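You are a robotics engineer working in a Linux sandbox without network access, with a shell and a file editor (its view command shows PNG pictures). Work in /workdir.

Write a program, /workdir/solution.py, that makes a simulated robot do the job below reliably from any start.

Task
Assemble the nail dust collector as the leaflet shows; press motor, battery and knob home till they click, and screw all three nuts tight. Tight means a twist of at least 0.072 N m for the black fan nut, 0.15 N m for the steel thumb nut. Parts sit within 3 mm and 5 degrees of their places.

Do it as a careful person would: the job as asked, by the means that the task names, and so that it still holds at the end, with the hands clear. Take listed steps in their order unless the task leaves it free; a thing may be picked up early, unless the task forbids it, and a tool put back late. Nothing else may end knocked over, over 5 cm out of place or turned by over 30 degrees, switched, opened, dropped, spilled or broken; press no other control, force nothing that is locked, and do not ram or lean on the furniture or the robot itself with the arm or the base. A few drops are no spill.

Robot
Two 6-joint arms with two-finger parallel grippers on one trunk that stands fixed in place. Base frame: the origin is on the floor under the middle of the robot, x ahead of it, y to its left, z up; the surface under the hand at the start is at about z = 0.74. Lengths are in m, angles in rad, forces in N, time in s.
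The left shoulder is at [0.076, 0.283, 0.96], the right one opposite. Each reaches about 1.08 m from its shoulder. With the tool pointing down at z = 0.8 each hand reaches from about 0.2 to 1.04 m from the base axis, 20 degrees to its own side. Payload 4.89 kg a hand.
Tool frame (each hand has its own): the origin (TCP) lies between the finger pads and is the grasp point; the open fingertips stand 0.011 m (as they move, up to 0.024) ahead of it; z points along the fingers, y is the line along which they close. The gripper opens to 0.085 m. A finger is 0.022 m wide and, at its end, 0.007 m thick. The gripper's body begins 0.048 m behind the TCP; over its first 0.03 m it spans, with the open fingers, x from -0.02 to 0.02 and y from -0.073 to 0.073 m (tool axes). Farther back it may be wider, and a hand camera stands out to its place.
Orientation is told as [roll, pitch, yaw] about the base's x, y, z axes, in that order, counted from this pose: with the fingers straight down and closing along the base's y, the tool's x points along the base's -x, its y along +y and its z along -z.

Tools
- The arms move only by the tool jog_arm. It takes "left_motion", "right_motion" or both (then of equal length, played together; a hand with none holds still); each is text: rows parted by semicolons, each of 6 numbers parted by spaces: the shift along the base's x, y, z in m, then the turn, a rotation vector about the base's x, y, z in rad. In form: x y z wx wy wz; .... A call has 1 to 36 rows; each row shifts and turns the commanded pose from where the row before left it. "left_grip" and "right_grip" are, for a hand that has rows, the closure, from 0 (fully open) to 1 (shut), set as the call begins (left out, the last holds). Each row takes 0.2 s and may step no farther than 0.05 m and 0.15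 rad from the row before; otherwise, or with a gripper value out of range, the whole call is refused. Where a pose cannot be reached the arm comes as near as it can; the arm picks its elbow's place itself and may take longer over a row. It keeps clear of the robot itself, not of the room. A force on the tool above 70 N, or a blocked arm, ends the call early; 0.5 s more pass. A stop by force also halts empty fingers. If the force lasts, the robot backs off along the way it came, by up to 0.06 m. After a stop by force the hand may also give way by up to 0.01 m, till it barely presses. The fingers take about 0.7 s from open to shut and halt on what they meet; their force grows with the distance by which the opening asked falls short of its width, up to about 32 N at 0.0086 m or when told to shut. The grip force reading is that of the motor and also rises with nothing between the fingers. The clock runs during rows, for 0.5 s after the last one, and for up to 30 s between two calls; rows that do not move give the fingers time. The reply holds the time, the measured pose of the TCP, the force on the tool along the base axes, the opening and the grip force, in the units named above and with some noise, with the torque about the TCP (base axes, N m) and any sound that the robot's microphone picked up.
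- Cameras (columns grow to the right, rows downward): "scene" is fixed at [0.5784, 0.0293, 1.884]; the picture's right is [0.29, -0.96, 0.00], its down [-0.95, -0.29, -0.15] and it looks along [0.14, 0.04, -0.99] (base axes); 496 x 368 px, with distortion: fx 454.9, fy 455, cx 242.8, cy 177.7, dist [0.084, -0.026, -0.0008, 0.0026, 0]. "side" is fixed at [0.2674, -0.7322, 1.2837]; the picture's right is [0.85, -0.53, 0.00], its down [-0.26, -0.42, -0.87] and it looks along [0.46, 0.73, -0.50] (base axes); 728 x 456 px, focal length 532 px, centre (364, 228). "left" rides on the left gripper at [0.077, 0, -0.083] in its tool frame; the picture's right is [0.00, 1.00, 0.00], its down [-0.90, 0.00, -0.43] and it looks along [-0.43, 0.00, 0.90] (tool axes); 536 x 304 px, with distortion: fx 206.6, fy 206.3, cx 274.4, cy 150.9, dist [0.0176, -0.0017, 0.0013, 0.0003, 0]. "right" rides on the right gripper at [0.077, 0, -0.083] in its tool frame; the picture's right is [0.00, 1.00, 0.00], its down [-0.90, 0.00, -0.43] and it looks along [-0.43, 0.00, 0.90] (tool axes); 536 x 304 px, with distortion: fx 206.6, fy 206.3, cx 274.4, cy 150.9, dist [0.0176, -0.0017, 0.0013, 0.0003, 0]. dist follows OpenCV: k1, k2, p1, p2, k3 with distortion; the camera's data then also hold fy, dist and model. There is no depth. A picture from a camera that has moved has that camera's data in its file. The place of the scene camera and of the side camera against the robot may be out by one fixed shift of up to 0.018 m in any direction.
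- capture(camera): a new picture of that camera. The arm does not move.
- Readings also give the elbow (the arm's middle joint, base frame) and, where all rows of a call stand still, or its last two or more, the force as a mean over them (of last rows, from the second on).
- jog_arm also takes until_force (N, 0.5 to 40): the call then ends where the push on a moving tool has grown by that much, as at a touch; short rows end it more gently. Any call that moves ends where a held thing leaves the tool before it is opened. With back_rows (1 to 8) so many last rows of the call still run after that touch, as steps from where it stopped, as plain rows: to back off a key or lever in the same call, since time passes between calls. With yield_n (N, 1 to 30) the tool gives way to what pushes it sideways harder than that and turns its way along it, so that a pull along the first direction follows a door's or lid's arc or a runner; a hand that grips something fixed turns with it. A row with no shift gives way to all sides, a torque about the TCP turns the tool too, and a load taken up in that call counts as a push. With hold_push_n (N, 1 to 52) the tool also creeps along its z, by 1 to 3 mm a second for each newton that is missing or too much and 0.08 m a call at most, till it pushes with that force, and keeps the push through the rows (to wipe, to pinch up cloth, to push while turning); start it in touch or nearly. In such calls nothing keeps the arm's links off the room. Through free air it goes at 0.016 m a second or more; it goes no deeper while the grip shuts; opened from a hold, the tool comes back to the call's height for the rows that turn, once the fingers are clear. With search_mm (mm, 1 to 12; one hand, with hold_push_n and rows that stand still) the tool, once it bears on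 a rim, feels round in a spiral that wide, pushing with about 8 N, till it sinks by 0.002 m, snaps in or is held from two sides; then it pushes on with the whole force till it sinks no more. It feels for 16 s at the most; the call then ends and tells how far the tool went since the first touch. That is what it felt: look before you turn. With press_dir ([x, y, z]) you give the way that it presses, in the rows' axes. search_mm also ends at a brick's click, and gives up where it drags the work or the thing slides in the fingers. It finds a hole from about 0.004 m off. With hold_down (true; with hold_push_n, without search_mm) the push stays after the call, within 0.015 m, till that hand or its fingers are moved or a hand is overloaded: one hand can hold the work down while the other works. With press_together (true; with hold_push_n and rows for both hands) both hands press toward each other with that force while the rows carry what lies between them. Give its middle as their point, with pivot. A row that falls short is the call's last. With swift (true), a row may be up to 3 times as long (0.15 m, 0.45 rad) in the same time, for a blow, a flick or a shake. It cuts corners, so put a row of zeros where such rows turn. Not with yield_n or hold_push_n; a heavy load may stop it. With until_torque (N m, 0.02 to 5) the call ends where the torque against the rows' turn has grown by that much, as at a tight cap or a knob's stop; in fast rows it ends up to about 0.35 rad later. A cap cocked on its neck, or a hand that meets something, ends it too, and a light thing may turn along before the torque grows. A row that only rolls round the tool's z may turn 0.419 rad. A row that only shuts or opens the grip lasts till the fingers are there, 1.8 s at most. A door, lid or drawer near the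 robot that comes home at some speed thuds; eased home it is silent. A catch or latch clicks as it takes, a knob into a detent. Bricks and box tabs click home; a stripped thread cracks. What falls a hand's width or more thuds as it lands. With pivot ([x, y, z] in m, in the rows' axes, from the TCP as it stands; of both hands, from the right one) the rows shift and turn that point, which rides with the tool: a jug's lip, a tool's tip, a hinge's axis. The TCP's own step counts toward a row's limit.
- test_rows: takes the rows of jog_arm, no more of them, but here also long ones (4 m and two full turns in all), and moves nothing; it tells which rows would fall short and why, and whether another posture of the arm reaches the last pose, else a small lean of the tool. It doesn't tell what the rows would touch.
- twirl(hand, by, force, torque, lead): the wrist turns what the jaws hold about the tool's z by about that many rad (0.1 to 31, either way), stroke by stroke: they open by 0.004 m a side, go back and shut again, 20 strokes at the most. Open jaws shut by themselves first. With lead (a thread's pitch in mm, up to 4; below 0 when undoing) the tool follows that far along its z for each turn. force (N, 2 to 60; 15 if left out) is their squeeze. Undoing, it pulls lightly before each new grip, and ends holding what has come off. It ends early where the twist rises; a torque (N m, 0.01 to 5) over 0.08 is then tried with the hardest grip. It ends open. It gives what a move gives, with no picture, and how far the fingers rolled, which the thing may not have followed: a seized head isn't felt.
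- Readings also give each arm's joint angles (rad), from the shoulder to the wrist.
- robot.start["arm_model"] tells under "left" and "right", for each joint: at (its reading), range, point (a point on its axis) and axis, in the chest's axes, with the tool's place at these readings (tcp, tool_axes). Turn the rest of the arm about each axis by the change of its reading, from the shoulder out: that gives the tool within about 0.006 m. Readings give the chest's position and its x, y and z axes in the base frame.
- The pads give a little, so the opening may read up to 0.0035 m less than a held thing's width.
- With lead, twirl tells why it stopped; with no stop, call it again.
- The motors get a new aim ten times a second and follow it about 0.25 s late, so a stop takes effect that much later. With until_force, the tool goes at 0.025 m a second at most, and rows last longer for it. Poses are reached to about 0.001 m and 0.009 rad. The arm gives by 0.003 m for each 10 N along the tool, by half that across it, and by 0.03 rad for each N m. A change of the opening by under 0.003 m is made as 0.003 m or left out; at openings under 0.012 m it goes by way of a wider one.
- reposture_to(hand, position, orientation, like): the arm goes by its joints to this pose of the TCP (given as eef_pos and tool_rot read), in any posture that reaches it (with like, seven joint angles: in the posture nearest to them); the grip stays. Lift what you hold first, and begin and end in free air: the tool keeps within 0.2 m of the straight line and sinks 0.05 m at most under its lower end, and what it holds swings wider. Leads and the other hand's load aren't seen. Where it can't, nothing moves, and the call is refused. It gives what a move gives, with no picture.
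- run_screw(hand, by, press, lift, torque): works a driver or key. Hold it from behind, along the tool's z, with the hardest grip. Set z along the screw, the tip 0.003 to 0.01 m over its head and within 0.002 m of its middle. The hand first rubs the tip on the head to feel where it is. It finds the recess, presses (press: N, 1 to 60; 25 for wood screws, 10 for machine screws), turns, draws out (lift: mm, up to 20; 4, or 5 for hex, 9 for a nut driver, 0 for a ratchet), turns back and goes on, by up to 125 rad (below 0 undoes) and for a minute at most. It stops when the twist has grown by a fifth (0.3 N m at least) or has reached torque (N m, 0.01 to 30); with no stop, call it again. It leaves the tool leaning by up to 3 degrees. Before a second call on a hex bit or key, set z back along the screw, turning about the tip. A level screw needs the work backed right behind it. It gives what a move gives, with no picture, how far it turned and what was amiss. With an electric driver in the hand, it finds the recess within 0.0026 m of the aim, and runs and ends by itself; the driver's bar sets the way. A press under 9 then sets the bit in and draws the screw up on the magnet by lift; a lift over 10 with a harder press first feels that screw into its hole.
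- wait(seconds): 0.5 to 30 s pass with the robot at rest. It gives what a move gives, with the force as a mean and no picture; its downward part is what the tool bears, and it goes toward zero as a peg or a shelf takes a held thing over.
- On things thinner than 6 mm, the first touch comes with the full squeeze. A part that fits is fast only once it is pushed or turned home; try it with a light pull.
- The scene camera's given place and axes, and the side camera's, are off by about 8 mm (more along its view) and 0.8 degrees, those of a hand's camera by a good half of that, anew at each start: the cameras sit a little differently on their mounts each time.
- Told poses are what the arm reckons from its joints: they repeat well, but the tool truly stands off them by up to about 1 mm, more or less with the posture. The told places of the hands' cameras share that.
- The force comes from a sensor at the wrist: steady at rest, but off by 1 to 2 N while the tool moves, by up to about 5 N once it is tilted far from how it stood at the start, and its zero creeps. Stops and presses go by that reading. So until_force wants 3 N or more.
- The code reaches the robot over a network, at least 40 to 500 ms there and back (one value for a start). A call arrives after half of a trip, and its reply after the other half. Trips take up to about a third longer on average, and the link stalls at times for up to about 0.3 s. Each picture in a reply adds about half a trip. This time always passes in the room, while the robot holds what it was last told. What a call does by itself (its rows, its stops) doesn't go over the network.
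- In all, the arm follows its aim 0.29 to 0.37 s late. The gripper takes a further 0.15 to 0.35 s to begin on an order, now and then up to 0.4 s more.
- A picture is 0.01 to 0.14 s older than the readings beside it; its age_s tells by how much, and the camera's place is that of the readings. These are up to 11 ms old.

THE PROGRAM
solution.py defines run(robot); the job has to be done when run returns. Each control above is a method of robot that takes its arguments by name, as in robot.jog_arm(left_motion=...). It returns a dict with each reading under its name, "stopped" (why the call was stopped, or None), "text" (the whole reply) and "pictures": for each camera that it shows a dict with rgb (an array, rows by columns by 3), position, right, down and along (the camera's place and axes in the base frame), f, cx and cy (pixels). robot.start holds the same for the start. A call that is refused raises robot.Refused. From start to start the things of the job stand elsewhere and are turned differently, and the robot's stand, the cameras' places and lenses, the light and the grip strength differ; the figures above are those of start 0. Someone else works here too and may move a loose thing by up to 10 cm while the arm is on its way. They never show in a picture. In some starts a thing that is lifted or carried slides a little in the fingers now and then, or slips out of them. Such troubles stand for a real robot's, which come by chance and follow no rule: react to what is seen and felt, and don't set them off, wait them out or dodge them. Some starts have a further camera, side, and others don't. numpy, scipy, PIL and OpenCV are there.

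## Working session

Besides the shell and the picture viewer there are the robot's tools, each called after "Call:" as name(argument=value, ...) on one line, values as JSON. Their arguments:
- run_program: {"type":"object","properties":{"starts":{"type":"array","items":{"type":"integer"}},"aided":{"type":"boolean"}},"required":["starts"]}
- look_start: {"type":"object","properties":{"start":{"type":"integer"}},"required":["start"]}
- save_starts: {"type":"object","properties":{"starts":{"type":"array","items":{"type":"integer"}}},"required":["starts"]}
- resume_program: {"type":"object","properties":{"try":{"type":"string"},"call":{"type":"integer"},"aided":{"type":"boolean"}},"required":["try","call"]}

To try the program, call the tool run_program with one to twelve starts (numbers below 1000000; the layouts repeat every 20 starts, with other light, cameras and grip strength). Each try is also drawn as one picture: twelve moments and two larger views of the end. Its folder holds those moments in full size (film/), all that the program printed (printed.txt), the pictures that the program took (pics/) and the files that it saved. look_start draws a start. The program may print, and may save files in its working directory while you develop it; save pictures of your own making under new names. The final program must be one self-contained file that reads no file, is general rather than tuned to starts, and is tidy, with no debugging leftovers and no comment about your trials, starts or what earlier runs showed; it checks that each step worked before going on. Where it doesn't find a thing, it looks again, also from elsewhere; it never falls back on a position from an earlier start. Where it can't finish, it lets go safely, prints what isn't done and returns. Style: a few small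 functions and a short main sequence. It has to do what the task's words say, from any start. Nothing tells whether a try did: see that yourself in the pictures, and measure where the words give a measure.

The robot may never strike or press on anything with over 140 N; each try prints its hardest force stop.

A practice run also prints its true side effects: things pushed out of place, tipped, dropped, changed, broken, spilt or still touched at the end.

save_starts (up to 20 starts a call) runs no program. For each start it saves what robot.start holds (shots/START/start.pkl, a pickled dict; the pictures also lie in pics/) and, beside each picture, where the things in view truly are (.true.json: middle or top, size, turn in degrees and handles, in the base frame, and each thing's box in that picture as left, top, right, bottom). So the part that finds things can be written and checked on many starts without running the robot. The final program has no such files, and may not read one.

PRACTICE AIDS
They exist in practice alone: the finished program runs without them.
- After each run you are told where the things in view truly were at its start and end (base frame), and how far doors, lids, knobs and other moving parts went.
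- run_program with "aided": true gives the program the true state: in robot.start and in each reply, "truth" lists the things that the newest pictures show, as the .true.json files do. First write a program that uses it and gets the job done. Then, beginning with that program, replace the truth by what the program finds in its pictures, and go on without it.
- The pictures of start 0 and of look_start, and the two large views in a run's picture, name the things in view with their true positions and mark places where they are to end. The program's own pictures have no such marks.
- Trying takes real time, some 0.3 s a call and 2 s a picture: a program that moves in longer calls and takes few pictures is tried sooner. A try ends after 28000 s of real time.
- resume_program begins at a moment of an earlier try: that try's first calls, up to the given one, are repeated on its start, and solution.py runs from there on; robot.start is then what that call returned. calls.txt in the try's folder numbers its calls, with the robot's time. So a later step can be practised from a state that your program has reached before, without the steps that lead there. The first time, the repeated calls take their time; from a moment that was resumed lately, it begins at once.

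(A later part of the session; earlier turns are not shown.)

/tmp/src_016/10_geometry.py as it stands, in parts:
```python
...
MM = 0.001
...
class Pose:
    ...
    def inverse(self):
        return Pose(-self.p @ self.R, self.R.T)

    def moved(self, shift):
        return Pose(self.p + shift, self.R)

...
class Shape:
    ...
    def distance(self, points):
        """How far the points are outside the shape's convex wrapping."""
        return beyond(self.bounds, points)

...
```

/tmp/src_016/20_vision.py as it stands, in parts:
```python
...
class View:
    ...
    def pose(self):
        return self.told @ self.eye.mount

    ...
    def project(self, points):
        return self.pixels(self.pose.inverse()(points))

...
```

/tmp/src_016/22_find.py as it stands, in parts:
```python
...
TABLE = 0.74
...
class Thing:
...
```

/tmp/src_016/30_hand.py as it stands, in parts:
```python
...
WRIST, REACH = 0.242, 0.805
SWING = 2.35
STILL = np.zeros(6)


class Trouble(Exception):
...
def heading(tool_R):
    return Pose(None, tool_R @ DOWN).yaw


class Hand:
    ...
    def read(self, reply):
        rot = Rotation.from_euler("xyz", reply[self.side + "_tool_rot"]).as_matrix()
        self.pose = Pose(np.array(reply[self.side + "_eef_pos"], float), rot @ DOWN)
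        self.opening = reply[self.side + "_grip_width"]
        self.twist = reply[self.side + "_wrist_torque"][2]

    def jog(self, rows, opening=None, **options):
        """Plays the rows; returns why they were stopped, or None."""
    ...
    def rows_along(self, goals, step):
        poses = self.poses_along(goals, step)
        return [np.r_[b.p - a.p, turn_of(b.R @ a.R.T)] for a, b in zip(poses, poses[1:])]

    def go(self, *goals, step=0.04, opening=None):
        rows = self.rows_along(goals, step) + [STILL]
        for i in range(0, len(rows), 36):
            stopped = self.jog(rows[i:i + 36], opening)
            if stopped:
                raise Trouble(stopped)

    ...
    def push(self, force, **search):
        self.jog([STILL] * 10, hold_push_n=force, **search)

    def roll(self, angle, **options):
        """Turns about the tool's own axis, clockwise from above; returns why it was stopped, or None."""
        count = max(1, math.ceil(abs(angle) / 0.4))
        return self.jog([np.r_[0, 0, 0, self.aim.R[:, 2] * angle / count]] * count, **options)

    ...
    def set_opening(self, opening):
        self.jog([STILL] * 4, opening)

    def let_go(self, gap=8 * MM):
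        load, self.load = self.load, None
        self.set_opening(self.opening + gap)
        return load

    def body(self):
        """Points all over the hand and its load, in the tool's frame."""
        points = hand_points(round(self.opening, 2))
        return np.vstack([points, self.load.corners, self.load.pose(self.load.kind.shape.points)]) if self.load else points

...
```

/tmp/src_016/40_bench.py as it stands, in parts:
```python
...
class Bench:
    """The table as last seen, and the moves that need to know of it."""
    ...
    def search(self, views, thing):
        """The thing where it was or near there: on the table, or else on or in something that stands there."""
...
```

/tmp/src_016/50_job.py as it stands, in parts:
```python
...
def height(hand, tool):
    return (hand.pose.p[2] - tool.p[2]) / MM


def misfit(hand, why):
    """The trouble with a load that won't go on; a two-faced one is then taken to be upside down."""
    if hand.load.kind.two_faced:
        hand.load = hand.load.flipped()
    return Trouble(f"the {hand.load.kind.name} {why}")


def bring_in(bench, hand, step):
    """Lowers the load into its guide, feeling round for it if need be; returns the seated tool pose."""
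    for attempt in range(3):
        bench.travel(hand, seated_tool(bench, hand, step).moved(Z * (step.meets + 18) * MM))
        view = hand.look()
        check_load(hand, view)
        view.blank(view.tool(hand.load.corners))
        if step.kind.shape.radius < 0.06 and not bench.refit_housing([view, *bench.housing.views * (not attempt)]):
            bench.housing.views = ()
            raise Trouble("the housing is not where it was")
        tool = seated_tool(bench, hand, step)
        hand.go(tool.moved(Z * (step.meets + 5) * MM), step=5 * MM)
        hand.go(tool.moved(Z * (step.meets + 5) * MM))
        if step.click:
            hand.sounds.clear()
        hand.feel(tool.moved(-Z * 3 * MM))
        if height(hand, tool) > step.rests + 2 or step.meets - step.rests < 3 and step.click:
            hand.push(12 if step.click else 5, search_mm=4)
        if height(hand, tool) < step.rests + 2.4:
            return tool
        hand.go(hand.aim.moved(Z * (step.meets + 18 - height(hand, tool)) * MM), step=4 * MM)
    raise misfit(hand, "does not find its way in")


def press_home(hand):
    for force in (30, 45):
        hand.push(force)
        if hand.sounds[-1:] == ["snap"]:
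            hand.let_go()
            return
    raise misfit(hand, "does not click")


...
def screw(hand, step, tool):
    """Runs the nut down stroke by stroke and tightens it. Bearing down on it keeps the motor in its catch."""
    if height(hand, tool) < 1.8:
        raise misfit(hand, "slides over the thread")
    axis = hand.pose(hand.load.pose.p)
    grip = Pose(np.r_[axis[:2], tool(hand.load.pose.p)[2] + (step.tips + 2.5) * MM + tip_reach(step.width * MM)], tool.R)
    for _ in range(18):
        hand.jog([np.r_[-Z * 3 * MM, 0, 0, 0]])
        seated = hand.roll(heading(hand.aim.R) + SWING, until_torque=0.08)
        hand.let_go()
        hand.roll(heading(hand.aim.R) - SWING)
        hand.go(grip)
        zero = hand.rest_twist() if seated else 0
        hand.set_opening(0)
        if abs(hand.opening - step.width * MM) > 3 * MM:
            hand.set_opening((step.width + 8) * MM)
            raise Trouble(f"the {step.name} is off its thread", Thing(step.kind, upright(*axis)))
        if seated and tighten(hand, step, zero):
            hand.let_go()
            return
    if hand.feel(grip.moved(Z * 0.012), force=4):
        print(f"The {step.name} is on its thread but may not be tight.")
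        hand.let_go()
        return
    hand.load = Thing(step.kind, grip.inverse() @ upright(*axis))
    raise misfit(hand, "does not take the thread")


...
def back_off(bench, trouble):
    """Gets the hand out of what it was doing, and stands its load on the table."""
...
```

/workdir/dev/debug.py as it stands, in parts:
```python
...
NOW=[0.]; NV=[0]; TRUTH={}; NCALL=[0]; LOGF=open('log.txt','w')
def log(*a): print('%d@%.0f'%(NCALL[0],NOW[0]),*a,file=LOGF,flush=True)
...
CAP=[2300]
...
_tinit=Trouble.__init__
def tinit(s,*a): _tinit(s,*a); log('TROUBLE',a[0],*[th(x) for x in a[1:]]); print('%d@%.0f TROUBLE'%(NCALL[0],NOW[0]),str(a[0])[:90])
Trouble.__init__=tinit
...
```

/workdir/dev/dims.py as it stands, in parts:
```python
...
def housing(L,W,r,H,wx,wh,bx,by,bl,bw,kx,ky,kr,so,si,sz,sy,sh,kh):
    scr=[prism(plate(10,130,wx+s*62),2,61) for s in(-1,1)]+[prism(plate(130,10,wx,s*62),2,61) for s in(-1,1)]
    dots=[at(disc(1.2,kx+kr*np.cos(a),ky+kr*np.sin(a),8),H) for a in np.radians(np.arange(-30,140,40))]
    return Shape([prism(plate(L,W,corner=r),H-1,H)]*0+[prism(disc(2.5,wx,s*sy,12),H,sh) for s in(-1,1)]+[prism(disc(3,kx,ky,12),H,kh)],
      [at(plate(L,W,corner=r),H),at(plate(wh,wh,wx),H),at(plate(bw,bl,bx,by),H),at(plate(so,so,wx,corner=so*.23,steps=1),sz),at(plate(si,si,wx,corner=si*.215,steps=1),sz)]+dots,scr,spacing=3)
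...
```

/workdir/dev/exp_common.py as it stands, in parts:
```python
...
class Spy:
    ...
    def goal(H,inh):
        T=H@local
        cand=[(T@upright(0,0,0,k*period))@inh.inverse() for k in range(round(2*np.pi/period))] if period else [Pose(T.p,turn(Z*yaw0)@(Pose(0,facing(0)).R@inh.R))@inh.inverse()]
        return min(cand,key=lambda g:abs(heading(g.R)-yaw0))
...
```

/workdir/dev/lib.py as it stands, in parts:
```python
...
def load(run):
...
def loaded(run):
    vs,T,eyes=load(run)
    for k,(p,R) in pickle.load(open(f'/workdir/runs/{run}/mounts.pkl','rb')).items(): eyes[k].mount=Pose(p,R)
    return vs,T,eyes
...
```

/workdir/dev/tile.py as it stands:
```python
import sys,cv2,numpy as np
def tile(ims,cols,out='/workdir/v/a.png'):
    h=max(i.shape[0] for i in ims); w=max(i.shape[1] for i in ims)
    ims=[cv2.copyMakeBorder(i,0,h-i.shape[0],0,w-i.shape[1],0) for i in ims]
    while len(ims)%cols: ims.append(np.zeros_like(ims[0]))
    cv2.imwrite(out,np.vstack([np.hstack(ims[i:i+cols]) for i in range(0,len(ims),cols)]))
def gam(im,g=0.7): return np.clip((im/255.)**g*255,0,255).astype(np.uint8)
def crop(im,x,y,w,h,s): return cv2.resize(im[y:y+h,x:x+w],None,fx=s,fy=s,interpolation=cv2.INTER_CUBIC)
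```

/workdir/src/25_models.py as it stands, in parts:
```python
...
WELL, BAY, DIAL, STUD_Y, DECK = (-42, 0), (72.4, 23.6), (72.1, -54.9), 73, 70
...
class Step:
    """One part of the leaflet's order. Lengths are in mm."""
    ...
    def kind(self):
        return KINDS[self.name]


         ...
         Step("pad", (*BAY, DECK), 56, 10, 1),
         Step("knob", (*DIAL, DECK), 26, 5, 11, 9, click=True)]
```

View /workdir/v/a.png

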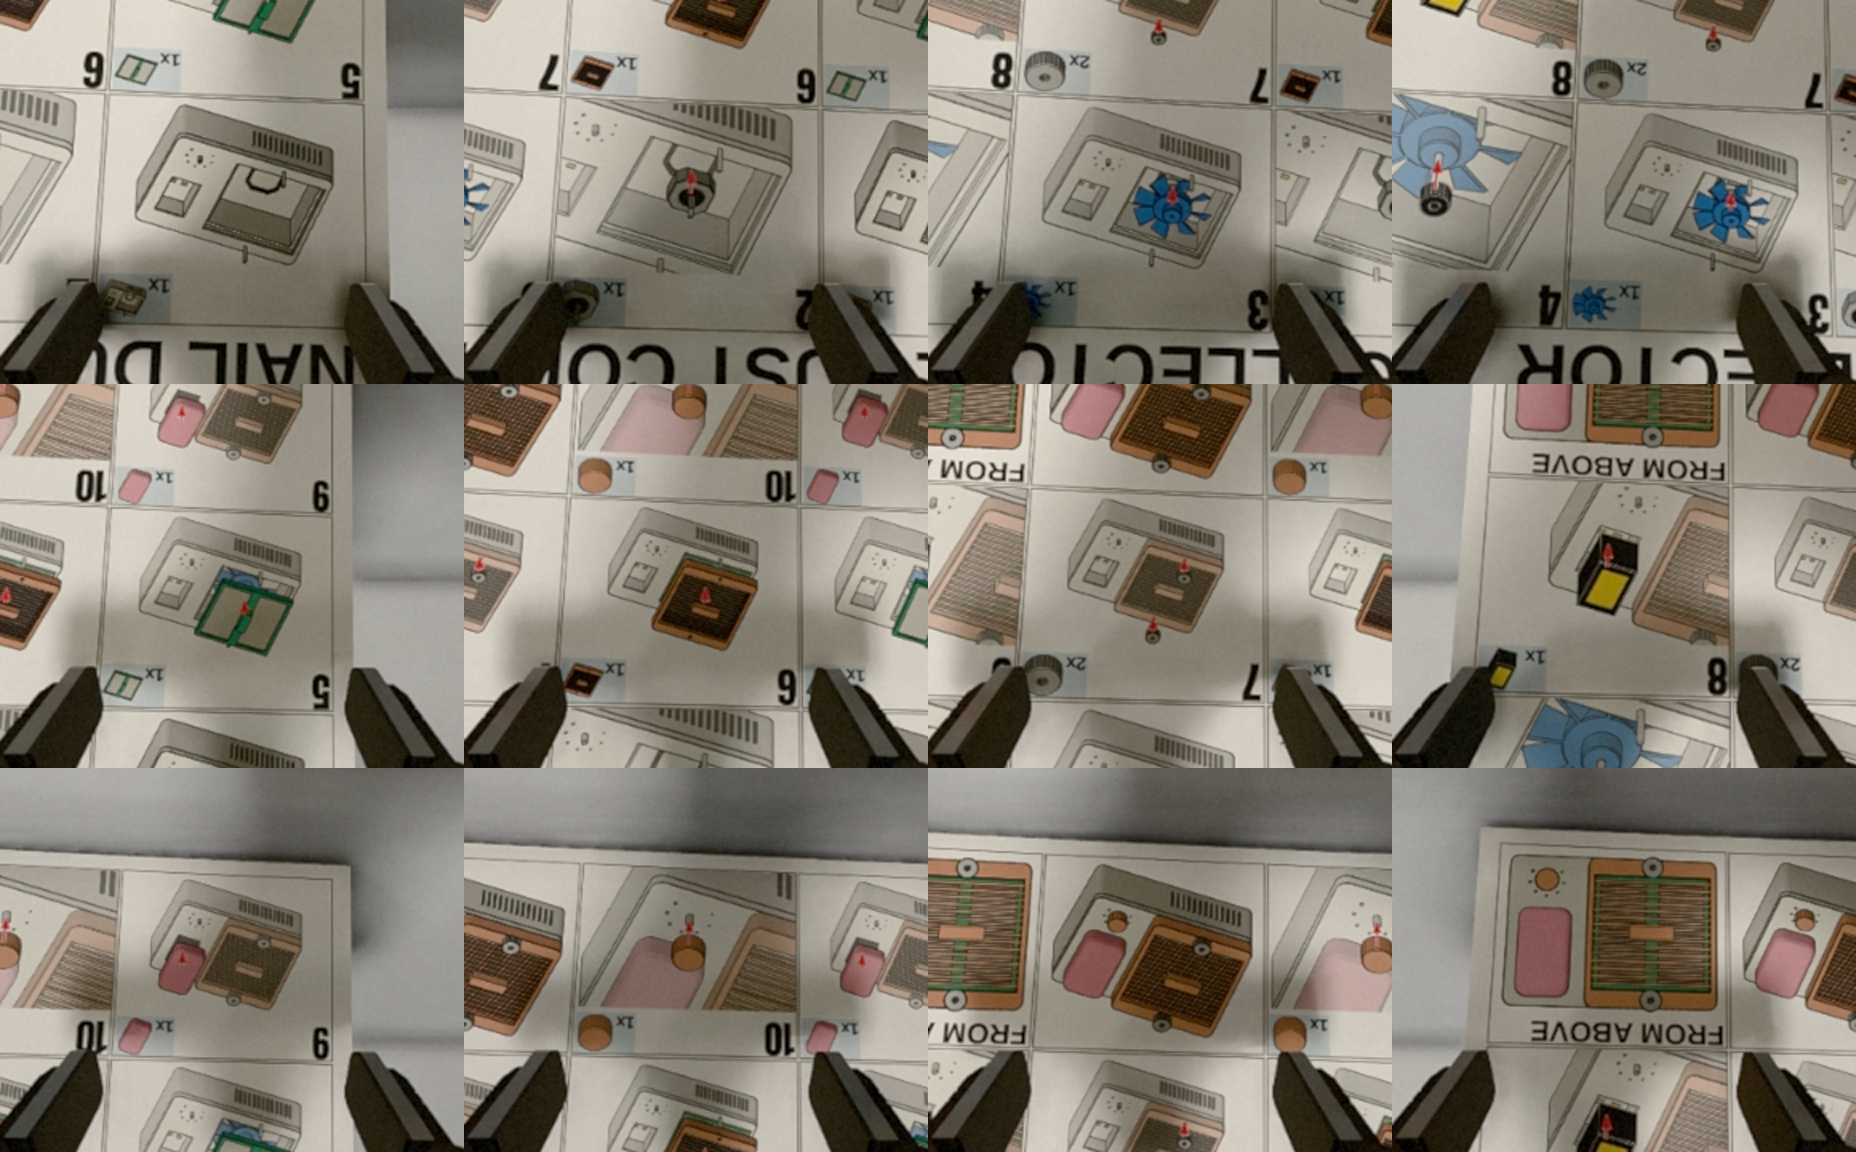

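```bash
cd /workdir && cat > /tmp/l.py <<'E'
from lib import *
ims=[]
for run in ['013_start30','013_start32','013_start34','013_start38','010_start25','010_start20']:
    vs,T,eyes=loaded(run); t=T['battery'][0]
    for v in [v for v in vs if v.tag=='battery0'][:4]:
        c=v.project(np.array([t['centre']]))[0].astype(int)
        im=cv2.copyMakeBorder(gam(v.rgb[:,:,::-1],.45),50,50,50,50,0)
        ims.append(crop(im,c[0],c[1],100,100,2.6))
im=cv2.imread('/workdir/runs/002_start2/leaf_1_3.png'); ims.append(crop(gam(im),225,80,90,90,2.9))
im=cv2.imread('/workdir/runs/002_start2/leaf_0_0.png'); ims.append(crop(gam(im),210,100,60,60,4.3))
for i in range(4): ims.append(cv2.resize(gam(cv2.imread(f'/workdir/runs/003_start2/bat{i}.png'),.45)[20:240,160:380],(260,260)))
tile(ims,6)
E
./py /tmp/l.py; python3 -c "
import json;d=json.load(open('/workdir/shots/0/pics/000_scene.true.json'))
for t in (d if isinstance(d,list) else d.get('things',d)): print(t)" | cut -c1-420
```

```text
{'name': 'dust collector housing', 'centre': [0.727, 0.034, 0.79], 'size': [0.224, 0.164, 0.1], 'yaw': -105.0, 'tilt': 0, 'foot_top_z': [0.74, 0.84], 'box': [199, 140, 313, 245]}
{'name': 'fan impeller', 'centre': [0.785, 0.264, 0.761], 'size': [0.104, 0.104, 0.026], 'yaw': -90.0, 'tilt': 0, 'foot_top_z': [0.748, 0.774], 'box': [153, 126, 196, 166]}
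{'name': 'pleated filter', 'centre': [0.863, 0.455, 0.759], 'size': [0.124, 0.124, 0.024], 'yaw': -129.0, 'tilt': 5, 'foot_top_z': [0.74, 0.778], 'box': [78, 64, 147, 129]}
{'name': 'copper grille', 'centre': [0.763, -0.2, 0.764], 'size': [0.14, 0.164, 0.033], 'yaw': -90.0, 'tilt': 0, 'foot_top_z': [0.748, 0.781], 'box': [314, 169, 388, 248]}
{'name': 'wrist pad', 'centre': [0.79, -0.347, 0.762], 'size': [0.056, 0.096, 0.029], 'yaw': 149.0, 'tilt': 0, 'foot_top_z': [0.748, 0.777], 'box': [392, 195, 436, 236]}
{'name': 'fan motor', 'centre': [0.644, 0.354, 0.77], 'size': [0.038, 0.038, 0.045], 'yaw': 28.0, 'tilt': 0, 'foot_top_z': [0.748, 0.793], 'box': [112, 180, 131, 197]}
{'name': 'black fan nut', 'centre': [0.713, 0.406, 0.755], 'size': [0.02, 0.02, 0.014], 'yaw': 28.0, 'tilt': 0, 'foot_top_z': [0.748, 0.762], 'box': [107, 152, 116, 161]}
{'name': 'steel thumb nut', 'centre': [0.647, -0.262, 0.754], 'size': [0.024, 0.024, 0.013], 'yaw': 31.0, 'tilt': 0, 'foot_top_z': [0.748, 0.761], 'box': [358, 257, 369, 267]}
{'name': 'steel thumb nut', 'centre': [0.606, -0.31, 0.754], 'size': [0.024, 0.024, 0.013], 'yaw': -17.0, 'tilt': 0, 'foot_top_z': [0.748, 0.761], 'box': [374, 280, 385, 290]}
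{'name': 'battery pack', 'centre': [0.578, -0.382, 0.767], 'size': [0.038, 0.06, 0.044], 'yaw': -11.0, 'tilt': 26, 'foot_top_z': [0.739, 0.796], 'box': [392, 291, 427, 325]}
{'name': 'speed knob', 'centre': [0.649, 0.229, 0.756], 'size': [0.026, 0.026, 0.016], 'yaw': 165.0, 'tilt': 0, 'foot_top_z': [0.748, 0.764], 'box': [165, 196, 176, 207]}
{'name': 'right dust collector parts board', 'centre': [0.723, -0.252, 0.744], 'size': [0.26, 0.26, 0.008], 'yaw': -90.0, 'tilt': 0, 'foot_top_z': [0.74, 0.748], 'box': [301, 166, 433, 297]}
{'name': 'left dust collector parts board', 'centre': [0.723, 0.332, 0.744], 'size': [0.26, 0.26, 0.008], 'yaw': -90.0, 'tilt': 0, 'foot_top_z': [0.74, 0.748], 'box': [75, 109, 206, 226]}
```

View /workdir/v/a.png

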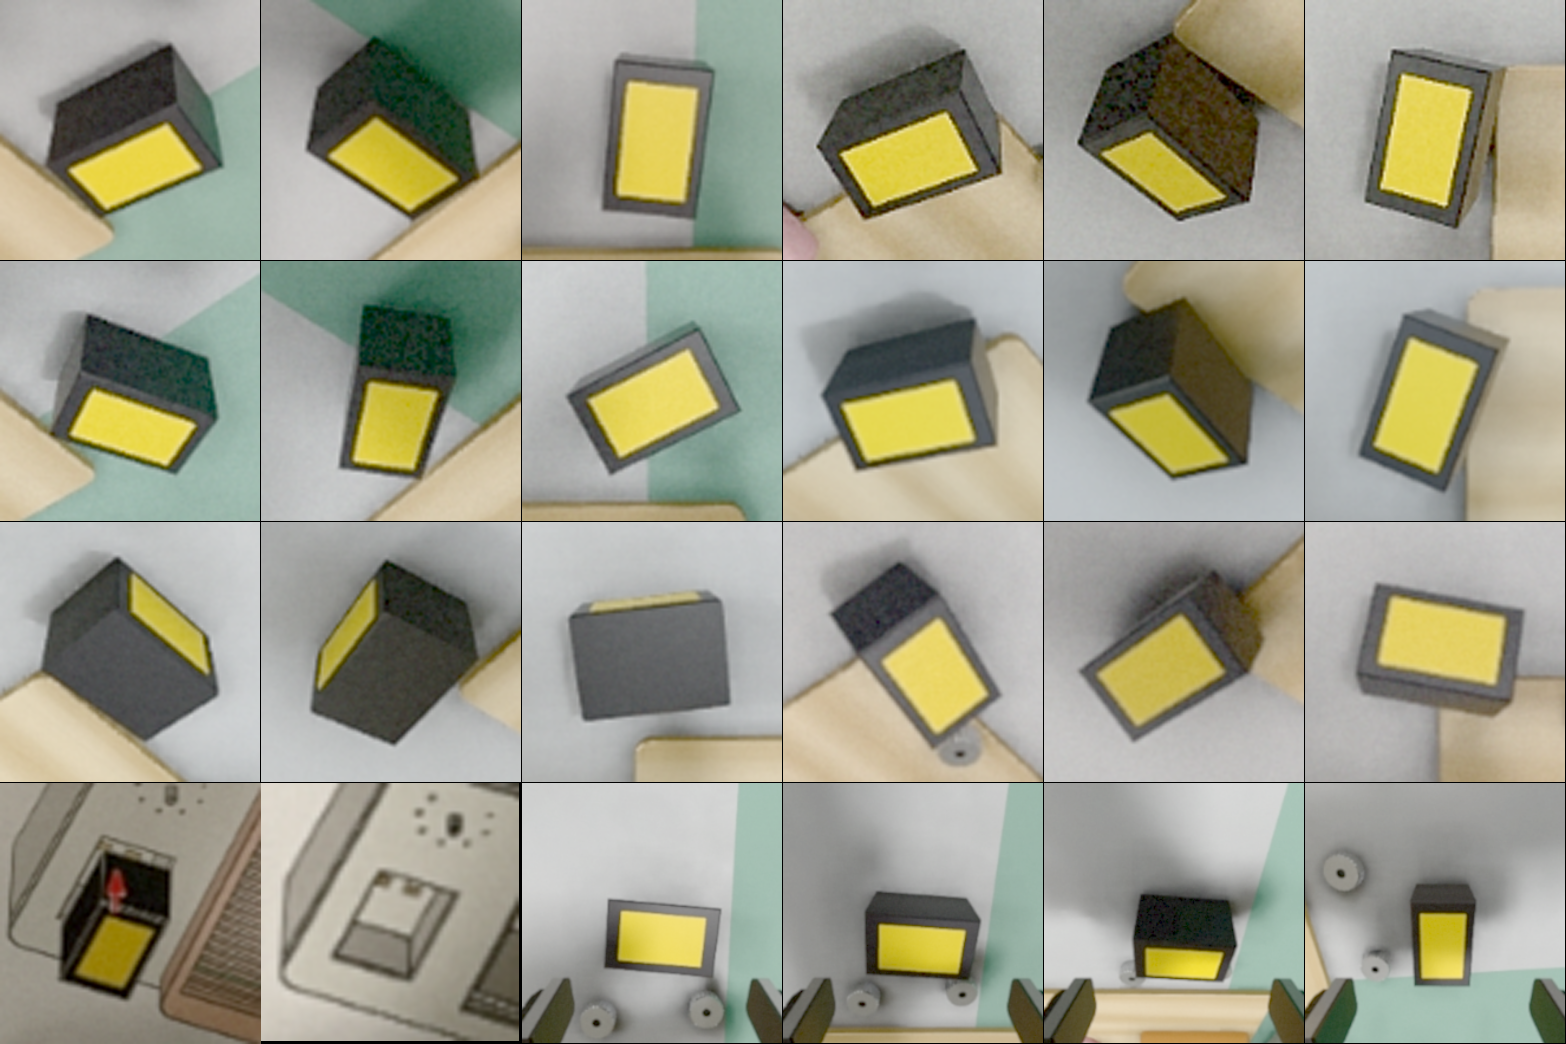

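```bash
cd /workdir && cat > dev/touch.py <<'E'
import sys,glob,re,collections,numpy as np
D=collections.defaultdict(list)
for run in sorted(sum([glob.glob('/workdir/runs/%s_*'%a) for a in sys.argv[1:]],[])):
    seq=[]
    for l in open(run+'/log.txt'):
        m=re.search(r'install =+ (\w+)',l)
        if m: step=m.group(1)
        if 'check_load' in l: seq=[]
        m=re.search(r"[lr] (\{.*?\}) \[(.*?)\]",l)
        if m: seq.append(('S' if 'search' in m.group(1) else 'p' if 'push' in m.group(1) else 'f' if 'until_force' in m.group(1) else '?',np.array(m.group(2).split(),float)))
        m=re.search(r'bring_in -> goal \[(.*?)\]',l)
        if m:
            g=np.array(m.group(1).split(),float); D[step].append(run[-2:]+':'+''.join('%s%.1f'%(k,p[2]-g[2]) for k,p in seq))
for k,v in D.items(): print(k,' '.join(v),'\n')
E
python3 dev/touch.py 014 015 016
```

```text
motor 40:f2.1 42:f1.8 44:f3.1S2.7 46:f3.0S2.0 41:f3.2 43:f2.0 45:f1.1 48:f1.6 49:f1.8 51:f2.0 55:f1.1 57:f2.7 60:f0.6 62:f2.1 45:f1.7 47:f1.5 48:f2.3 49:f5.1S3.0 52:f1.5 54:f1.1 55:f1.2 56:f1.8 57:f1.4 58:f1.2 60:f2.0 62:f1.6 

impeller 40:f0.0 42:f-0.9 44:f-0.2 46:f-0.2 41:f0.6 43:f-1.3 45:f-1.5 48:f-0.4 49:f-0.4 51:f-0.2 55:f-1.1 57:f-0.4 62:f-0.1 45:f-0.3 47:f-0.2 48:f-0.6 49:f-0.4 52:f-0.4 54:f-0.4 55:f-0.5 56:f-0.3 57:f-0.5 58:f-0.4 60:f17.2S0.6 62:f-0.4 

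fan_nut 40:f4.5 42:f4.7 44:f4.9 46:f4.8 41:f4.8 43:f6.9S4.5 45:f4.9 48:f3.6 49:f4.0 51:f4.5 55:f4.5 62:f4.4 45:f4.5 47:f4.4 48:f4.1 49:f4.1 52:f7.6S3.1 54:f4.4 55:f4.3 56:f4.4 57:f4.0 58:f4.4 60:f5.6 62:f4.4 

filter 41:f0.6 43:f5.5S-0.5 45:f-1.6 48:f-0.6 49:f-1.6 55:f-0.8 62:f-0.1 45:f-0.3 47:f5.5S-0.2 48:f-0.1 49:f-0.6 52:f-0.3 54:f0.7 55:f5.4S-0.7 56:f-0.4 57:f-0.2 58:f-0.4 60:f6.9S-1.2 62:f-0.2 

grille 41:f-0.2 43:f-1.3 45:f-0.6 48:f0.1 49:f-0.5 55:f0.1 62:f-0.5 45:f-0.3 47:f0.8 48:f0.0 49:f-0.1 52:f0.2 54:f-0.5 55:f0.0 56:f0.6 57:f0.1 58:f0.0 60:f0.0 62:f0.2 

thumb_nut 41:f5.0 41:f9.1S6.1 43:f4.2 43:f4.1 45:f5.1 45:f4.7 48:f5.9 48:f5.2 49:f4.8 49:f-0.7 55:f4.8 55:f4.6 62:f4.4 62:f0.8 62:f9.1S0.1 62:f-0.6 62:f9.3S0.8 45:f4.9 45:f5.1 47:f8.2S4.3 47:f4.8 48:f5.2 48:f4.8 49:f4.7 49:f5.2 52:f8.9S4.7 52:f4.7 54:f8.5S4.2 54:f4.7 55:f4.7 55:f5.6 56:f4.7 56:f4.7 57:f5.2 57:f8.5S4.5 58:f4.6 58:f4.6 60:f4.7 60:f4.5 62:f5.0 62:f4.8 

battery 41:f17.9S10.1 43:f25.4S9.5 45:f26.1S9.5 48:f18.2S10.1 55:f17.7S9.9 45:f20.4S10.2 47:f18.4S9.7 48:f18.7S10.0 49:f17.1S10.0 52:f18.6S9.8 54:f18.8S9.9 55:f19.2S10.1 56:f18.0S9.6 57:f27.6S10.2 58:f17.4S9.2 60:f15.4S8.8 62:f17.6S8.0 

pad 41:f-1.2 43:f-0.6 45:f-0.4 48:f0.9 55:f0.5 45:f0.7 47:f0.2 48:f0.1 49:f0.0 52:f0.3 54:f0.1 55:f0.0 56:f0.1 57:f0.1 58:f0.1 62:f-0.2 

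knob 41:f10.7S2.0 43:f0.6S0.6 45:f1.5S1.6 48:f1.2S1.0 55:f8.9S0.6 45:f1.3S1.1 47:f1.1S1.3 48:f8.8S1.2 49:f1.4S1.4 52:f9.3S-0.3 54:f1.5S1.5 55:f10.1S1.3 56:f9.2S1.3 57:f1.0S1.2 58:f1.2S0.8 62:f8.9S1.3 
```

```bash
cd /workdir && cat > dev/slips.py <<'E'
import sys,glob,re,collections,numpy as np
for run in sorted(sum([glob.glob('/workdir/runs/%s_*'%a) for a in sys.argv[1:]],[])):
    L=open(run+'/log.txt').read().split('\n')
    for i,l in enumerate(L):
        m=re.search(r"(\d+)@(\d+) +[lr] \{'until_force': 6\} \[(.*?)\]",l)
        if m: p0=np.array(m.group(3).split(),float)
        m=re.search(r"(\d+)@(\d+) take",l)
        if m: c0,t0=int(m.group(1)),int(m.group(2))
        m=re.search(r"(\d+)@(\d+) TROUBLE the (\w+) slipped out(?: \w+ \[(.*?)\])?",l)
        if m:
            q=re.search(r"\} \[(.*?)\].*?(HEARD \w+)? ?(r\d+)? ?(the held)?",L[i-1]); p=np.array(q.group(1).split(),float) if q else p0
            nxt=next((x for x in L[i:] if 'inspect ->' in x),'')
            print(run[-11:],m.group(3),'calls',int(m.group(1))-c0,'dt',int(m.group(2))-t0,'moved',(p-p0).round(0),'=> ',nxt.split('->')[-1][:70])
E
python3 dev/slips.py 015 016
```

```text
015_start47 motor calls 1 dt 2 moved [  0.  -0. 120.] =>   left None v54 cpu4
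015_start48 grille calls 1 dt 3 moved [  0.   0. 113.] =>   right grille [ 647.1 -243.9  747.8] y90.3 t0.1 s0.67 v78 cpu0
015_start48 grille calls 19 dt 48 moved [ 0. -0. 20.] =>   right grille [ 646.9 -243.8  747.8] y90.3 t0.1 s0.67 v96 cpu0
015_start48 pad calls 2 dt 6 moved [ -6. 224. 110.] =>   right pad [ 640.  -229.8  748. ] y54.0 t0.0 s0.55 v142 cpu4
015_start49 fan_nut calls 1 dt 1 moved [-0.  0. 55.] =>   left fan_nut [504.9   8.7 740. ] y-73.5 t0.0 s0.83 v66 cpu0
015_start49 thumb_nut calls 2 dt 5 moved [112.   7. 119.] =>   left thumb_nut [559.4  49.1 739.9] y0.7 t0.0 s0.68 v120 cpu0
015_start49 thumb_nut calls 106 dt 244 moved [217. -29. 123.] =>   right thumb_nut [ 888.1 -219.2  749.7] y94.4 t87.2 s0.41 v139 cpu1
015_start57 fan_nut calls 2 dt 5 moved [  7. -82. 111.] =>   left fan_nut [798.8 282.2 748. ] y-129.3 t0.0 s0.82 v64 cpu0
015_start57 fan_nut calls 2 dt 5 moved [   8. -109.  110.] =>   left fan_nut [805.1 152.5 740. ] y84.2 t0.0 s0.48 v82 cpu1
015_start62 motor calls 15 dt 39 moved [0. 0. 0.] =>   left motor [528.2 374.3 748.1] y-39.1 t0.0 s0.65 v48 cpu0
015_start62 thumb_nut calls 27 dt 57 moved [-0.  1. 20.] =>   right thumb_nut [ 448.2 -237.1  739.9] y-0.3 t0.0 s0.66 v100 cpu0
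015_start62 thumb_nut calls 1 dt 2 moved [ -0.   0. 119.] =>   right thumb_nut [ 443.1 -159.   740. ] y-131.7 t0.0 s0.70 v137 cpu0
015_start62 thumb_nut calls 133 dt 328 moved [-0.  0. 20.] =>  
015_start62 thumb_nut calls 133 dt 328 moved [0. 0. 0.] =>  
016_start48 motor calls 3 dt 5 moved [  34. -123.   40.] =>   left motor [559.2 256.1 758.2] y169.8 t30.2 s0.63 v39 cpu2
016_start48 filter calls 3 dt 9 moved [ -59. -331.  106.] =>   left filter [622.8  29.  801.3] y92.8 t0.5 s0.66 v66 cpu18
016_start48 thumb_nut calls 3 dt 7 moved [ 96. 135.  68.] =>   right thumb_nut [ 508.8 -236.4  748. ] y-163.8 t0.0 s0.67 v98 cpu1
016_start48 battery calls 3 dt 9 moved [166. 258. 113.] =>   right battery [ 614.9 -162.1  747.1] y92.1 t22.8 s0.68 v111 cpu4
016_start49 filter calls 3 dt 5 moved [-105.    0.   19.] =>   left filter [769.4 422.7 747. ] y94.5 t5.8 s0.74 v64 cpu18
016_start49 thumb_nut calls 2 dt 4 moved [-0.  0. 38.] =>   right thumb_nut [ 590.  -394.   746.5] y0.8 t31.2 s0.79 v97 cpu0
016_start49 thumb_nut calls 3 dt 6 moved [-31. 160.  14.] =>   right thumb_nut [ 563.5 -267.2  740. ] y115.7 t0.0 s0.69 v106 cpu1
016_start49 pad calls 3 dt 6 moved [-24. 130.  24.] =>   right pad [ 783.8 -299.5  748. ] y71.2 t0.0 s0.60 v126 cpu15
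016_start54 motor calls 3 dt 6 moved [ 13. -88.  16.] =>   left motor [608.5 371.1 748. ] y1.3 t0.0 s0.70 v36 cpu0
016_start54 motor calls 3 dt 6 moved [  18. -116.   42.] =>   left motor [617.9 305.1 748. ] y92.8 t0.0 s0.69 v45 cpu2
016_start54 knob calls 3 dt 12 moved [-155. -449.   18.] =>   right knob [467.4 -18.5 740. ] y0.7 t0.0 s0.73 v121 cpu0
016_start57 thumb_nut calls 3 dt 6 moved [-21. 134.  90.] =>   right thumb_nut [ 779.8 -162.3  748. ] y143.9 t0.0 s0.73 v102 cpu0
016_start62 pad calls 3 dt 7 moved [ -9. 158.  23.] =>   right pad [ 646.3 -280.4  748. ] y51.8 t0.0 s0.56 v94 cpu12
```

```bash
cd /workdir && python3 - <<'E'
p='src/25_models.py'; s=open(p).read()
s=s.replace('Step("knob", (*DIAL, DECK), 26, 5, 11, 9, click=True)','Step("knob", (*DIAL, DECK), 26, 5, 11, 2, click=True)')
open(p,'w').write(s)
p='src/30_hand.py'; s=open(p).read()
s=s.replace('''        self.twist = reply[self.side + "_wrist_torque"][2]
''','''        self.force = np.array(reply[self.side + "_wrist_force"], float)
        self.twist = reply[self.side + "_wrist_torque"][2]
''')
open(p,'w').write(s)
p='src/50_job.py'; s=open(p).read()
s=s.replace('''        if height(hand, tool) > step.rests + 2 or step.meets - step.rests < 3 and step.click:
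            hand.push(12 if step.click else 5, search_mm=4)
''','''        if step.rests + 2 < height(hand, tool) < step.meets - 2.5 and not step.twist:
            hand.push(12 if step.click else 7)
        if height(hand, tool) > step.rests + 2:
            hand.push(12 if step.click else 5, search_mm=4)
''')
s=s.replace('''        hand.let_go()
        hand.roll(heading(hand.aim.R) - SWING)
''','''        pull = hand.force
        hand.let_go()
        grip = grip.moved((pull - hand.force) * [1, 1, 0] * GIVE)
        hand.roll(heading(hand.aim.R) - SWING)
''')
s=s.replace('''"""Runs the nut down stroke by stroke and tightens it. Bearing down on it keeps the motor in its catch."""''','''"""Runs the nut down stroke by stroke, bearing on it and following its sideways pull, and tightens it."""''')
open(p,'w').write(s)
p='src/30_hand.py'; s=open(p).read()
s=s.replace("SWING = 2.35\n","SWING = 2.35\nGIVE = 0.15 * MM\n")
open(p,'w').write(s)
E
cat > dev/drops.py <<'E'


# ================= development: let parts fall on the way, to practise picking them up again
RNG=np.random.default_rng(); BUDGET=[0]; LOW=0.2
_travel=Bench.travel
def travel(b,hand,goal,opening=None):
    if hand.load and BUDGET[0]>0 and sys._getframe(1).f_code.co_name=='bring_in':
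        BUDGET[0]-=1
        ways=[b.way(hand,[hand.aim.moved(-X*k),goal.moved(-X*k),goal]) for k in (0,.05,.12)]
        way=min(ways,key=lambda w:1000*(0.02-np.array([b.leaflet.distance(p(hand.body())).min() for p in w])).clip(0).sum()+sum(p.p[2]-TABLE for p in w))
        hand.go(way[0],step=0.015); rows=hand.rows_along(way[1:],0.025); k=int(len(rows)*RNG.uniform(LOW,1.0))
        for i in range(0,k,36): hand.jog(rows[i:min(k,i+36)])
        load,hand.load=hand.load,None; where=hand.pose
        hand.jog((rows[k:k+2]+[STILL]*3),hand.opening+RNG.uniform(3,6)*MM); hand.set_opening(hand.opening+10*MM)
        log('DROP',load.kind.name,'%d/%d'%(k,len(rows)),'over',b.housing.pose.inverse()((hand.pose@load.pose).p)*1e3)
        raise Trouble('the %s was dropped'%load.kind.name,Thing(load.kind,hand.pose@load.pose))
    return _travel(b,hand,goal,opening)
Bench.travel=travel
import sys
def screw(hand,step,tool):
    if height(hand,tool)<1.8: raise misfit(hand,'slides over the thread')
    hand.jog([np.r_[-Z*3*MM,0,0,0]]); hand.roll(heading(hand.aim.R)+SWING,until_torque=0.08); hand.let_go()
_install=install
def install(b,step):
    BUDGET[0]=1; t0=NOW[0]; CAP[0]=NOW[0]+450
    if t0>2300: return
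    try: _install(b,step); print('%s ok %.0f'%(step.name,NOW[0]-t0),end='; ')
    except (Trouble,Cap) as e:
        print('%s FAILED %s'%(step.name,e)); log('FAILED',step.name); CAP[0]=1e9; b.done.append(step)
        try: back_off(b,Trouble('giving up'))
        except Trouble: pass
    CAP[0]=1e9
E
sed -i "s/; print('%d@%.0f TROUBLE'%(NCALL\[0\],NOW\[0\]),str(a\[0\])\[:90\])/; 'was dropped' in str(a[0]) or print('%d@%.0f'%(NCALL[0],NOW[0]),str(a[0])[:70],end='; ')/" dev/debug.py; grep -n tinit dev/debug.py; ./mk dev/debug.py dev/drops.py
```

```text
33:_tinit=Trouble.__init__
34:def tinit(s,*a): _tinit(s,*a); log('TROUBLE',a[0],*[th(x) for x in a[1:]]); 'was dropped' in str(a[0]) or print('%d@%.0f'%(NCALL[0],NOW[0]),str(a[0])[:70],end='; ')
35:Trouble.__init__=tinit
```

Call:
run_program(starts=[20,21,22,23,24,26,30,31,33,34,36,39], aided=true)

```text
start 20: the program ran to its end; ended at 2337 s after 964 calls; force stops 0; side effects: none; picture: runs/017_start20/film.png
truly, at the start (base frame, m): dust collector housing middle [0.727, 0.034, 0.79], turned -105.0 degrees; fan impeller middle [0.785, 0.264, 0.761], turned -90.0 degrees; pleated filter middle [0.863, 0.455, 0.759], turned -129.0 degrees; copper grille middle [0.763, -0.2, 0.764], turned -90.0 degrees; wrist pad middle [0.79, -0.347, 0.762], turned 149.0 degrees; fan motor middle [0.644, 0.354, 0.77], turned 28.0 degrees; black fan nut middle [0.713, 0.406, 0.755], turned 28.0 degrees; steel thumb nut middle [0.647, -0.262, 0.754], turned 31.0 degrees; steel thumb nut middle [0.606, -0.31, 0.754], turned -17.0 degrees; battery pack middle [0.578, -0.382, 0.767], turned -11.0 degrees; speed knob middle [0.649, 0.229, 0.756], turned 165.0 degrees; left dust collector parts board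 middle [0.723, 0.332, 0.744], turned -90.0 degrees; right dust collector parts board middle [0.723, -0.252, 0.744], turned -90.0 degrees; dust collector leaflet middle [0.967, 0.13, 0.873], turned -89.0 degrees
truly, at the end (base frame, m): dust collector housing middle [0.727, 0.034, 0.79], turned -105.0 degrees; fan impeller middle [0.741, 0.107, 0.804], turned -116.0 degrees; pleated filter middle [0.515, 0.084, 0.752], turned -90.0 degrees; copper grille middle [0.744, 0.015, 0.839], turned -102.0 degrees; wrist pad middle [0.79, -0.347, 0.762], turned 149.0 degrees; fan motor middle [0.738, 0.075, 0.77], turned 75.0 degrees; black fan nut middle [0.738, 0.075, 0.793], turned -44.0 degrees; steel thumb nut middle [0.781, 0.002, 0.852], turned 149.0 degrees; steel thumb nut middle [0.667, 0.093, 0.841], turned -135.0 degrees; battery pack middle [0.578, -0.382, 0.767], turned -11.0 degrees; speed knob middle [0.649, 0.229, 0.756], turned 165.0 degrees; left dust collector parts board middle [0.723, 0.332, 0.744], turned -90.0 degrees; right dust collector parts board middle [0.723, -0.252, 0.744], turned -90.0 degrees
motor ok 127; impeller FAILED 
283@677 giving up; fan_nut ok 152; 397@936 the filter slipped out; 441@1091 the filter does not find its way in; 497@1245 the filter does not find its way in; filter FAILED 
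515@1284 giving up; grille FAILED 
688@1737 giving up; thumb_nut ok 136; thumb_nut FAILED 
963@2327 giving up; END 2337 s, 968 calls, 316 views

start 21: the simulator could not run this start; take another

start 22: the simulator could not run this start; take another

start 23: the simulator could not run this start; take another

start 24: the program ran to its end; ended at 2301 s after 1023 calls; force stops 0; side effects: none; picture: runs/017_start24/film.png
truly, at the start (base frame, m): dust collector housing middle [0.599, -0.005, 0.79], turned -89.0 degrees; fan impeller middle [0.685, 0.214, 0.761], turned -90.0 degrees; pleated filter middle [0.762, 0.371, 0.759], turned -139.0 degrees; copper grille middle [0.663, -0.25, 0.764], turned -90.0 degrees; wrist pad middle [0.642, -0.419, 0.762], turned 161.0 degrees; fan motor middle [0.54, 0.375, 0.77], turned 83.0 degrees; black fan nut middle [0.589, 0.222, 0.755], turned -21.0 degrees; steel thumb nut middle [0.532, -0.329, 0.754], turned -50.0 degrees; steel thumb nut middle [0.439, -0.29, 0.747], turned 0.0 degrees; battery pack middle [0.538, -0.22, 0.77], turned 10.0 degrees; speed knob middle [0.614, 0.341, 0.756], turned 13.0 degrees; left dust collector parts board middle [0.623, 0.282, 0.744], turned -90.0 degrees; right dust collector parts board middle [0.623, -0.302, 0.744], turned -90.0 degrees; dust collector leaflet middle [0.876, -0.025, 0.873], turned -90.0 degrees
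truly, at the end (base frame, m): dust collector housing middle [0.598, -0.004, 0.79], turned -88.0 degrees; fan impeller middle [0.627, 0.207, 0.761], turned -147.0 degrees; pleated filter middle [0.596, 0.038, 0.813], turned -88.0 degrees; copper grille middle [0.596, 0.038, 0.827], turned 92.0 degrees; wrist pad middle [0.624, -0.076, 0.824], turned 92.0 degrees; fan motor middle [0.596, 0.038, 0.77], turned 92.0 degrees; black fan nut middle [0.383, 0.003, 0.75], turned 32.0 degrees; steel thumb nut middle [0.523, 0.036, 0.841], turned -159.0 degrees; steel thumb nut middle [0.669, 0.04, 0.841], turned -51.0 degrees; battery pack middle [0.624, -0.075, 0.802], turned 92.0 degrees; speed knob middle [0.545, -0.078, 0.818], turned 22.0 degrees; right dust collector parts board middle [0.623, -0.302, 0.744], turned -90.0 degrees; left dust collector parts board middle [0.623, 0.282, 0.744], turned -90.0 degrees
103@174 the motor is not where it was; motor ok 160; impeller FAILED 
350@708 giving up; 396@801 the fan_nut was missed; 417@851 the fan_nut was missed; 438@905 the fan_nut was missed; fan_nut FAILED 
522@1162 giving up; filter ok 258; solution.py:419: RuntimeWarning: divide by zero encountered in divide
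  u, v = ((w / z * view.f[i] + warp[:, i]).clip(0, view.free.shape[1 - i] + 1).astype(int)
grille ok 185; thumb_nut ok 115; thumb_nut ok 109; battery ok 175; pad ok 141; knob ok 144; END 2301 s, 1025 calls, 300 views

start 26: the simulator could not run this start; take another

start 30: the program ran to its end; ended at 2406 s after 1006 calls; force stops 0; side effects: none; picture: runs/017_start30/film.png
truly, at the start (base frame, m): dust collector housing middle [0.629, -0.018, 0.79], turned -93.0 degrees; fan impeller middle [0.561, 0.232, 0.761], turned -20.0 degrees; pleated filter middle [0.745, 0.366, 0.76], turned 117.0 degrees; copper grille middle [0.663, -0.25, 0.764], turned -90.0 degrees; wrist pad middle [0.75, -0.405, 0.762], turned 24.0 degrees; fan motor middle [0.57, 0.347, 0.77], turned 37.0 degrees; black fan nut middle [0.623, 0.396, 0.755], turned 171.0 degrees; steel thumb nut middle [0.453, -0.456, 0.747], turned -171.0 degrees; steel thumb nut middle [0.547, -0.252, 0.754], turned -167.0 degrees; battery pack middle [0.431, -0.238, 0.762], turned 84.0 degrees; speed knob middle [0.627, 0.325, 0.756], turned 91.0 degrees; left dust collector parts board middle [0.623, 0.282, 0.744], turned -90.0 degrees; right dust collector parts board middle [0.623, -0.302, 0.744], turned -90.0 degrees
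truly, at the end (base frame, m): dust collector housing middle [0.626, 0.033, 0.79], turned -98.0 degrees; fan impeller middle [0.409, -0.004, 0.753], turned 0.0 degrees; pleated filter middle [0.412, 0.136, 0.752], turned 90.0 degrees; copper grille middle [0.426, -0.134, 0.765], turned -1.0 degrees; wrist pad middle [0.75, -0.405, 0.762], turned 24.0 degrees; fan motor middle [0.638, 0.172, 0.754], turned -8.0 degrees; black fan nut middle [0.338, 0.114, 0.747], turned -156.0 degrees; steel thumb nut middle [0.453, -0.456, 0.747], turned -171.0 degrees; steel thumb nut middle [0.547, -0.252, 0.754], turned -167.0 degrees; battery pack middle [0.431, -0.238, 0.762], turned 84.0 degrees; speed knob middle [0.629, 0.353, 0.756], turned 90.0 degrees; left dust collector parts board middle [0.625, 0.313, 0.744], turned -91.0 degrees; right dust collector parts board middle [0.623, -0.302, 0.744], turned -90.0 degrees
114@200 the motor can't be reached: the fingers met something; 134@247 the motor can't be reached: the fingers met something; 152@293 the motor can't be reached: the fingers met something; 208@436 the motor can't be reached: the fingers met something; 228@504 the motor can't be reached: the fingers met something; motor FAILED 
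243@550 giving up; 305@678 the impeller is not in its place; 382@838 the impeller sat askew; 432@980 the impeller sat askew; impeller FAILED 
442@1004 giving up; 523@1164 the fan_nut slides over the thread; 607@1330 the fan_nut slides over the thread; fan_nut FAILED 
672@1456 giving up; 747@1639 the filter does not find its way in; 804@1790 the filter does not find its way in; filter FAILED 
852@1910 giving up; 946@2223 the grille does not find its way in; grille FAILED 
998@2380 giving up; END 2406 s, 1011 calls, 242 views

start 31: the simulator could not run this start; take another

start 33: the simulator could not run this start; take another

start 34: the simulator could not run this start; take another

start 36: the simulator could not run this start; take another

start 39: the simulator could not run this start; take another
```

```bash
cd /workdir; ls -d runs/017*; for r in runs/017*; do echo $r $(ls $r | wc -l) $(tail -1 $r/log.txt 2>/dev/null | cut -c1-100); done; df -h /workdir /tmp | cat; du -sh runs; head -c 300 solution.py; tail -5 solution.py
```

```text
runs/017_start20
runs/017_start21
runs/017_start22
runs/017_start23
runs/017_start24
runs/017_start26
runs/017_start30
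runs/017_start31
runs/017_start33
runs/017_start34
runs/017_start36
runs/017_start39
runs/017_start20 323 963@2327 TROUBLE giving up
runs/017_start21 151 441@967 refit_housing -> True [770.2 29.3 740. ] y-104.5 t0.0 ['0.49', '0.72'] v143 cpu0
runs/017_start22 116 415@864 search -> grille [ 671.2 -162.2 781.9] y50.5 t28.2 s0.52 v108 cpu63
runs/017_start23 92 234@423 inspect -> left None v75 cpu81
runs/017_start24 307 1021@2292 in_place -> [-0.7 0.3 0.2] y-0.1 t4.7 m0.64 v299 cpu0
runs/017_start26 142 430@972 refit_housing -> True [648.3 -19.3 740. ] y-93.3 t0.0 ['0.54', '0.70'] v134 cpu0
runs/017_start30 249 1003@2391 r {'until_force': 4} [ 427.2 -133.4 796.5] yaw 0.00 F [ 0. -0.4 0.7] T [7. 0. 2.] w
runs/017_start31 122 433@971 refit_housing -> True [599.7 -30.4 740. ] y-87.7 t0.0 ['0.53', '0.48'] v114 cpu0
runs/017_start33 157 452@1050 refit_housing -> True [669.8 -20.3 740. ] y-95.3 t0.0 ['0.63', '0.66'] v149 cpu0
runs/017_start34 160 465@1019 refit_housing -> True [653.3 55.2 740. ] y-89.1 t0.0 ['0.60', '0.80'] v152 cpu0
runs/017_start36 63 162@432 search -> motor [577.9 11.8 768.7] y-154.0 t83.5 s0.08 v55 cpu12
runs/017_start39 72 215@364 search -> fan_nut [644.1 75.9 761. ] y5.7 t93.4 s0.53 v65 cpu3
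Filesystem      Size  Used Avail Use% Mounted on
/dev/vda        252G  6.6G   75G   9% /
/dev/vda        252G  6.6G   75G   9% /
5.1G	runs
import math
import re
from dataclasses import dataclass, replace
from functools import cache, cached_property
from itertools import product

import cv2
import numpy as np
from scipy.spatial import ConvexHull
from scipy.spatial.transform import Rotation

MM = 0.001
X, Y, Z = np.eye(3)


# -----------    except (Trouble,Cap) as e:
        print('%s FAILED %s'%(step.name,e)); log('FAILED',step.name); CAP[0]=1e9; b.done.append(step)
        try: back_off(b,Trouble('giving up'))
        except Trouble: pass
    CAP[0]=1e9
```

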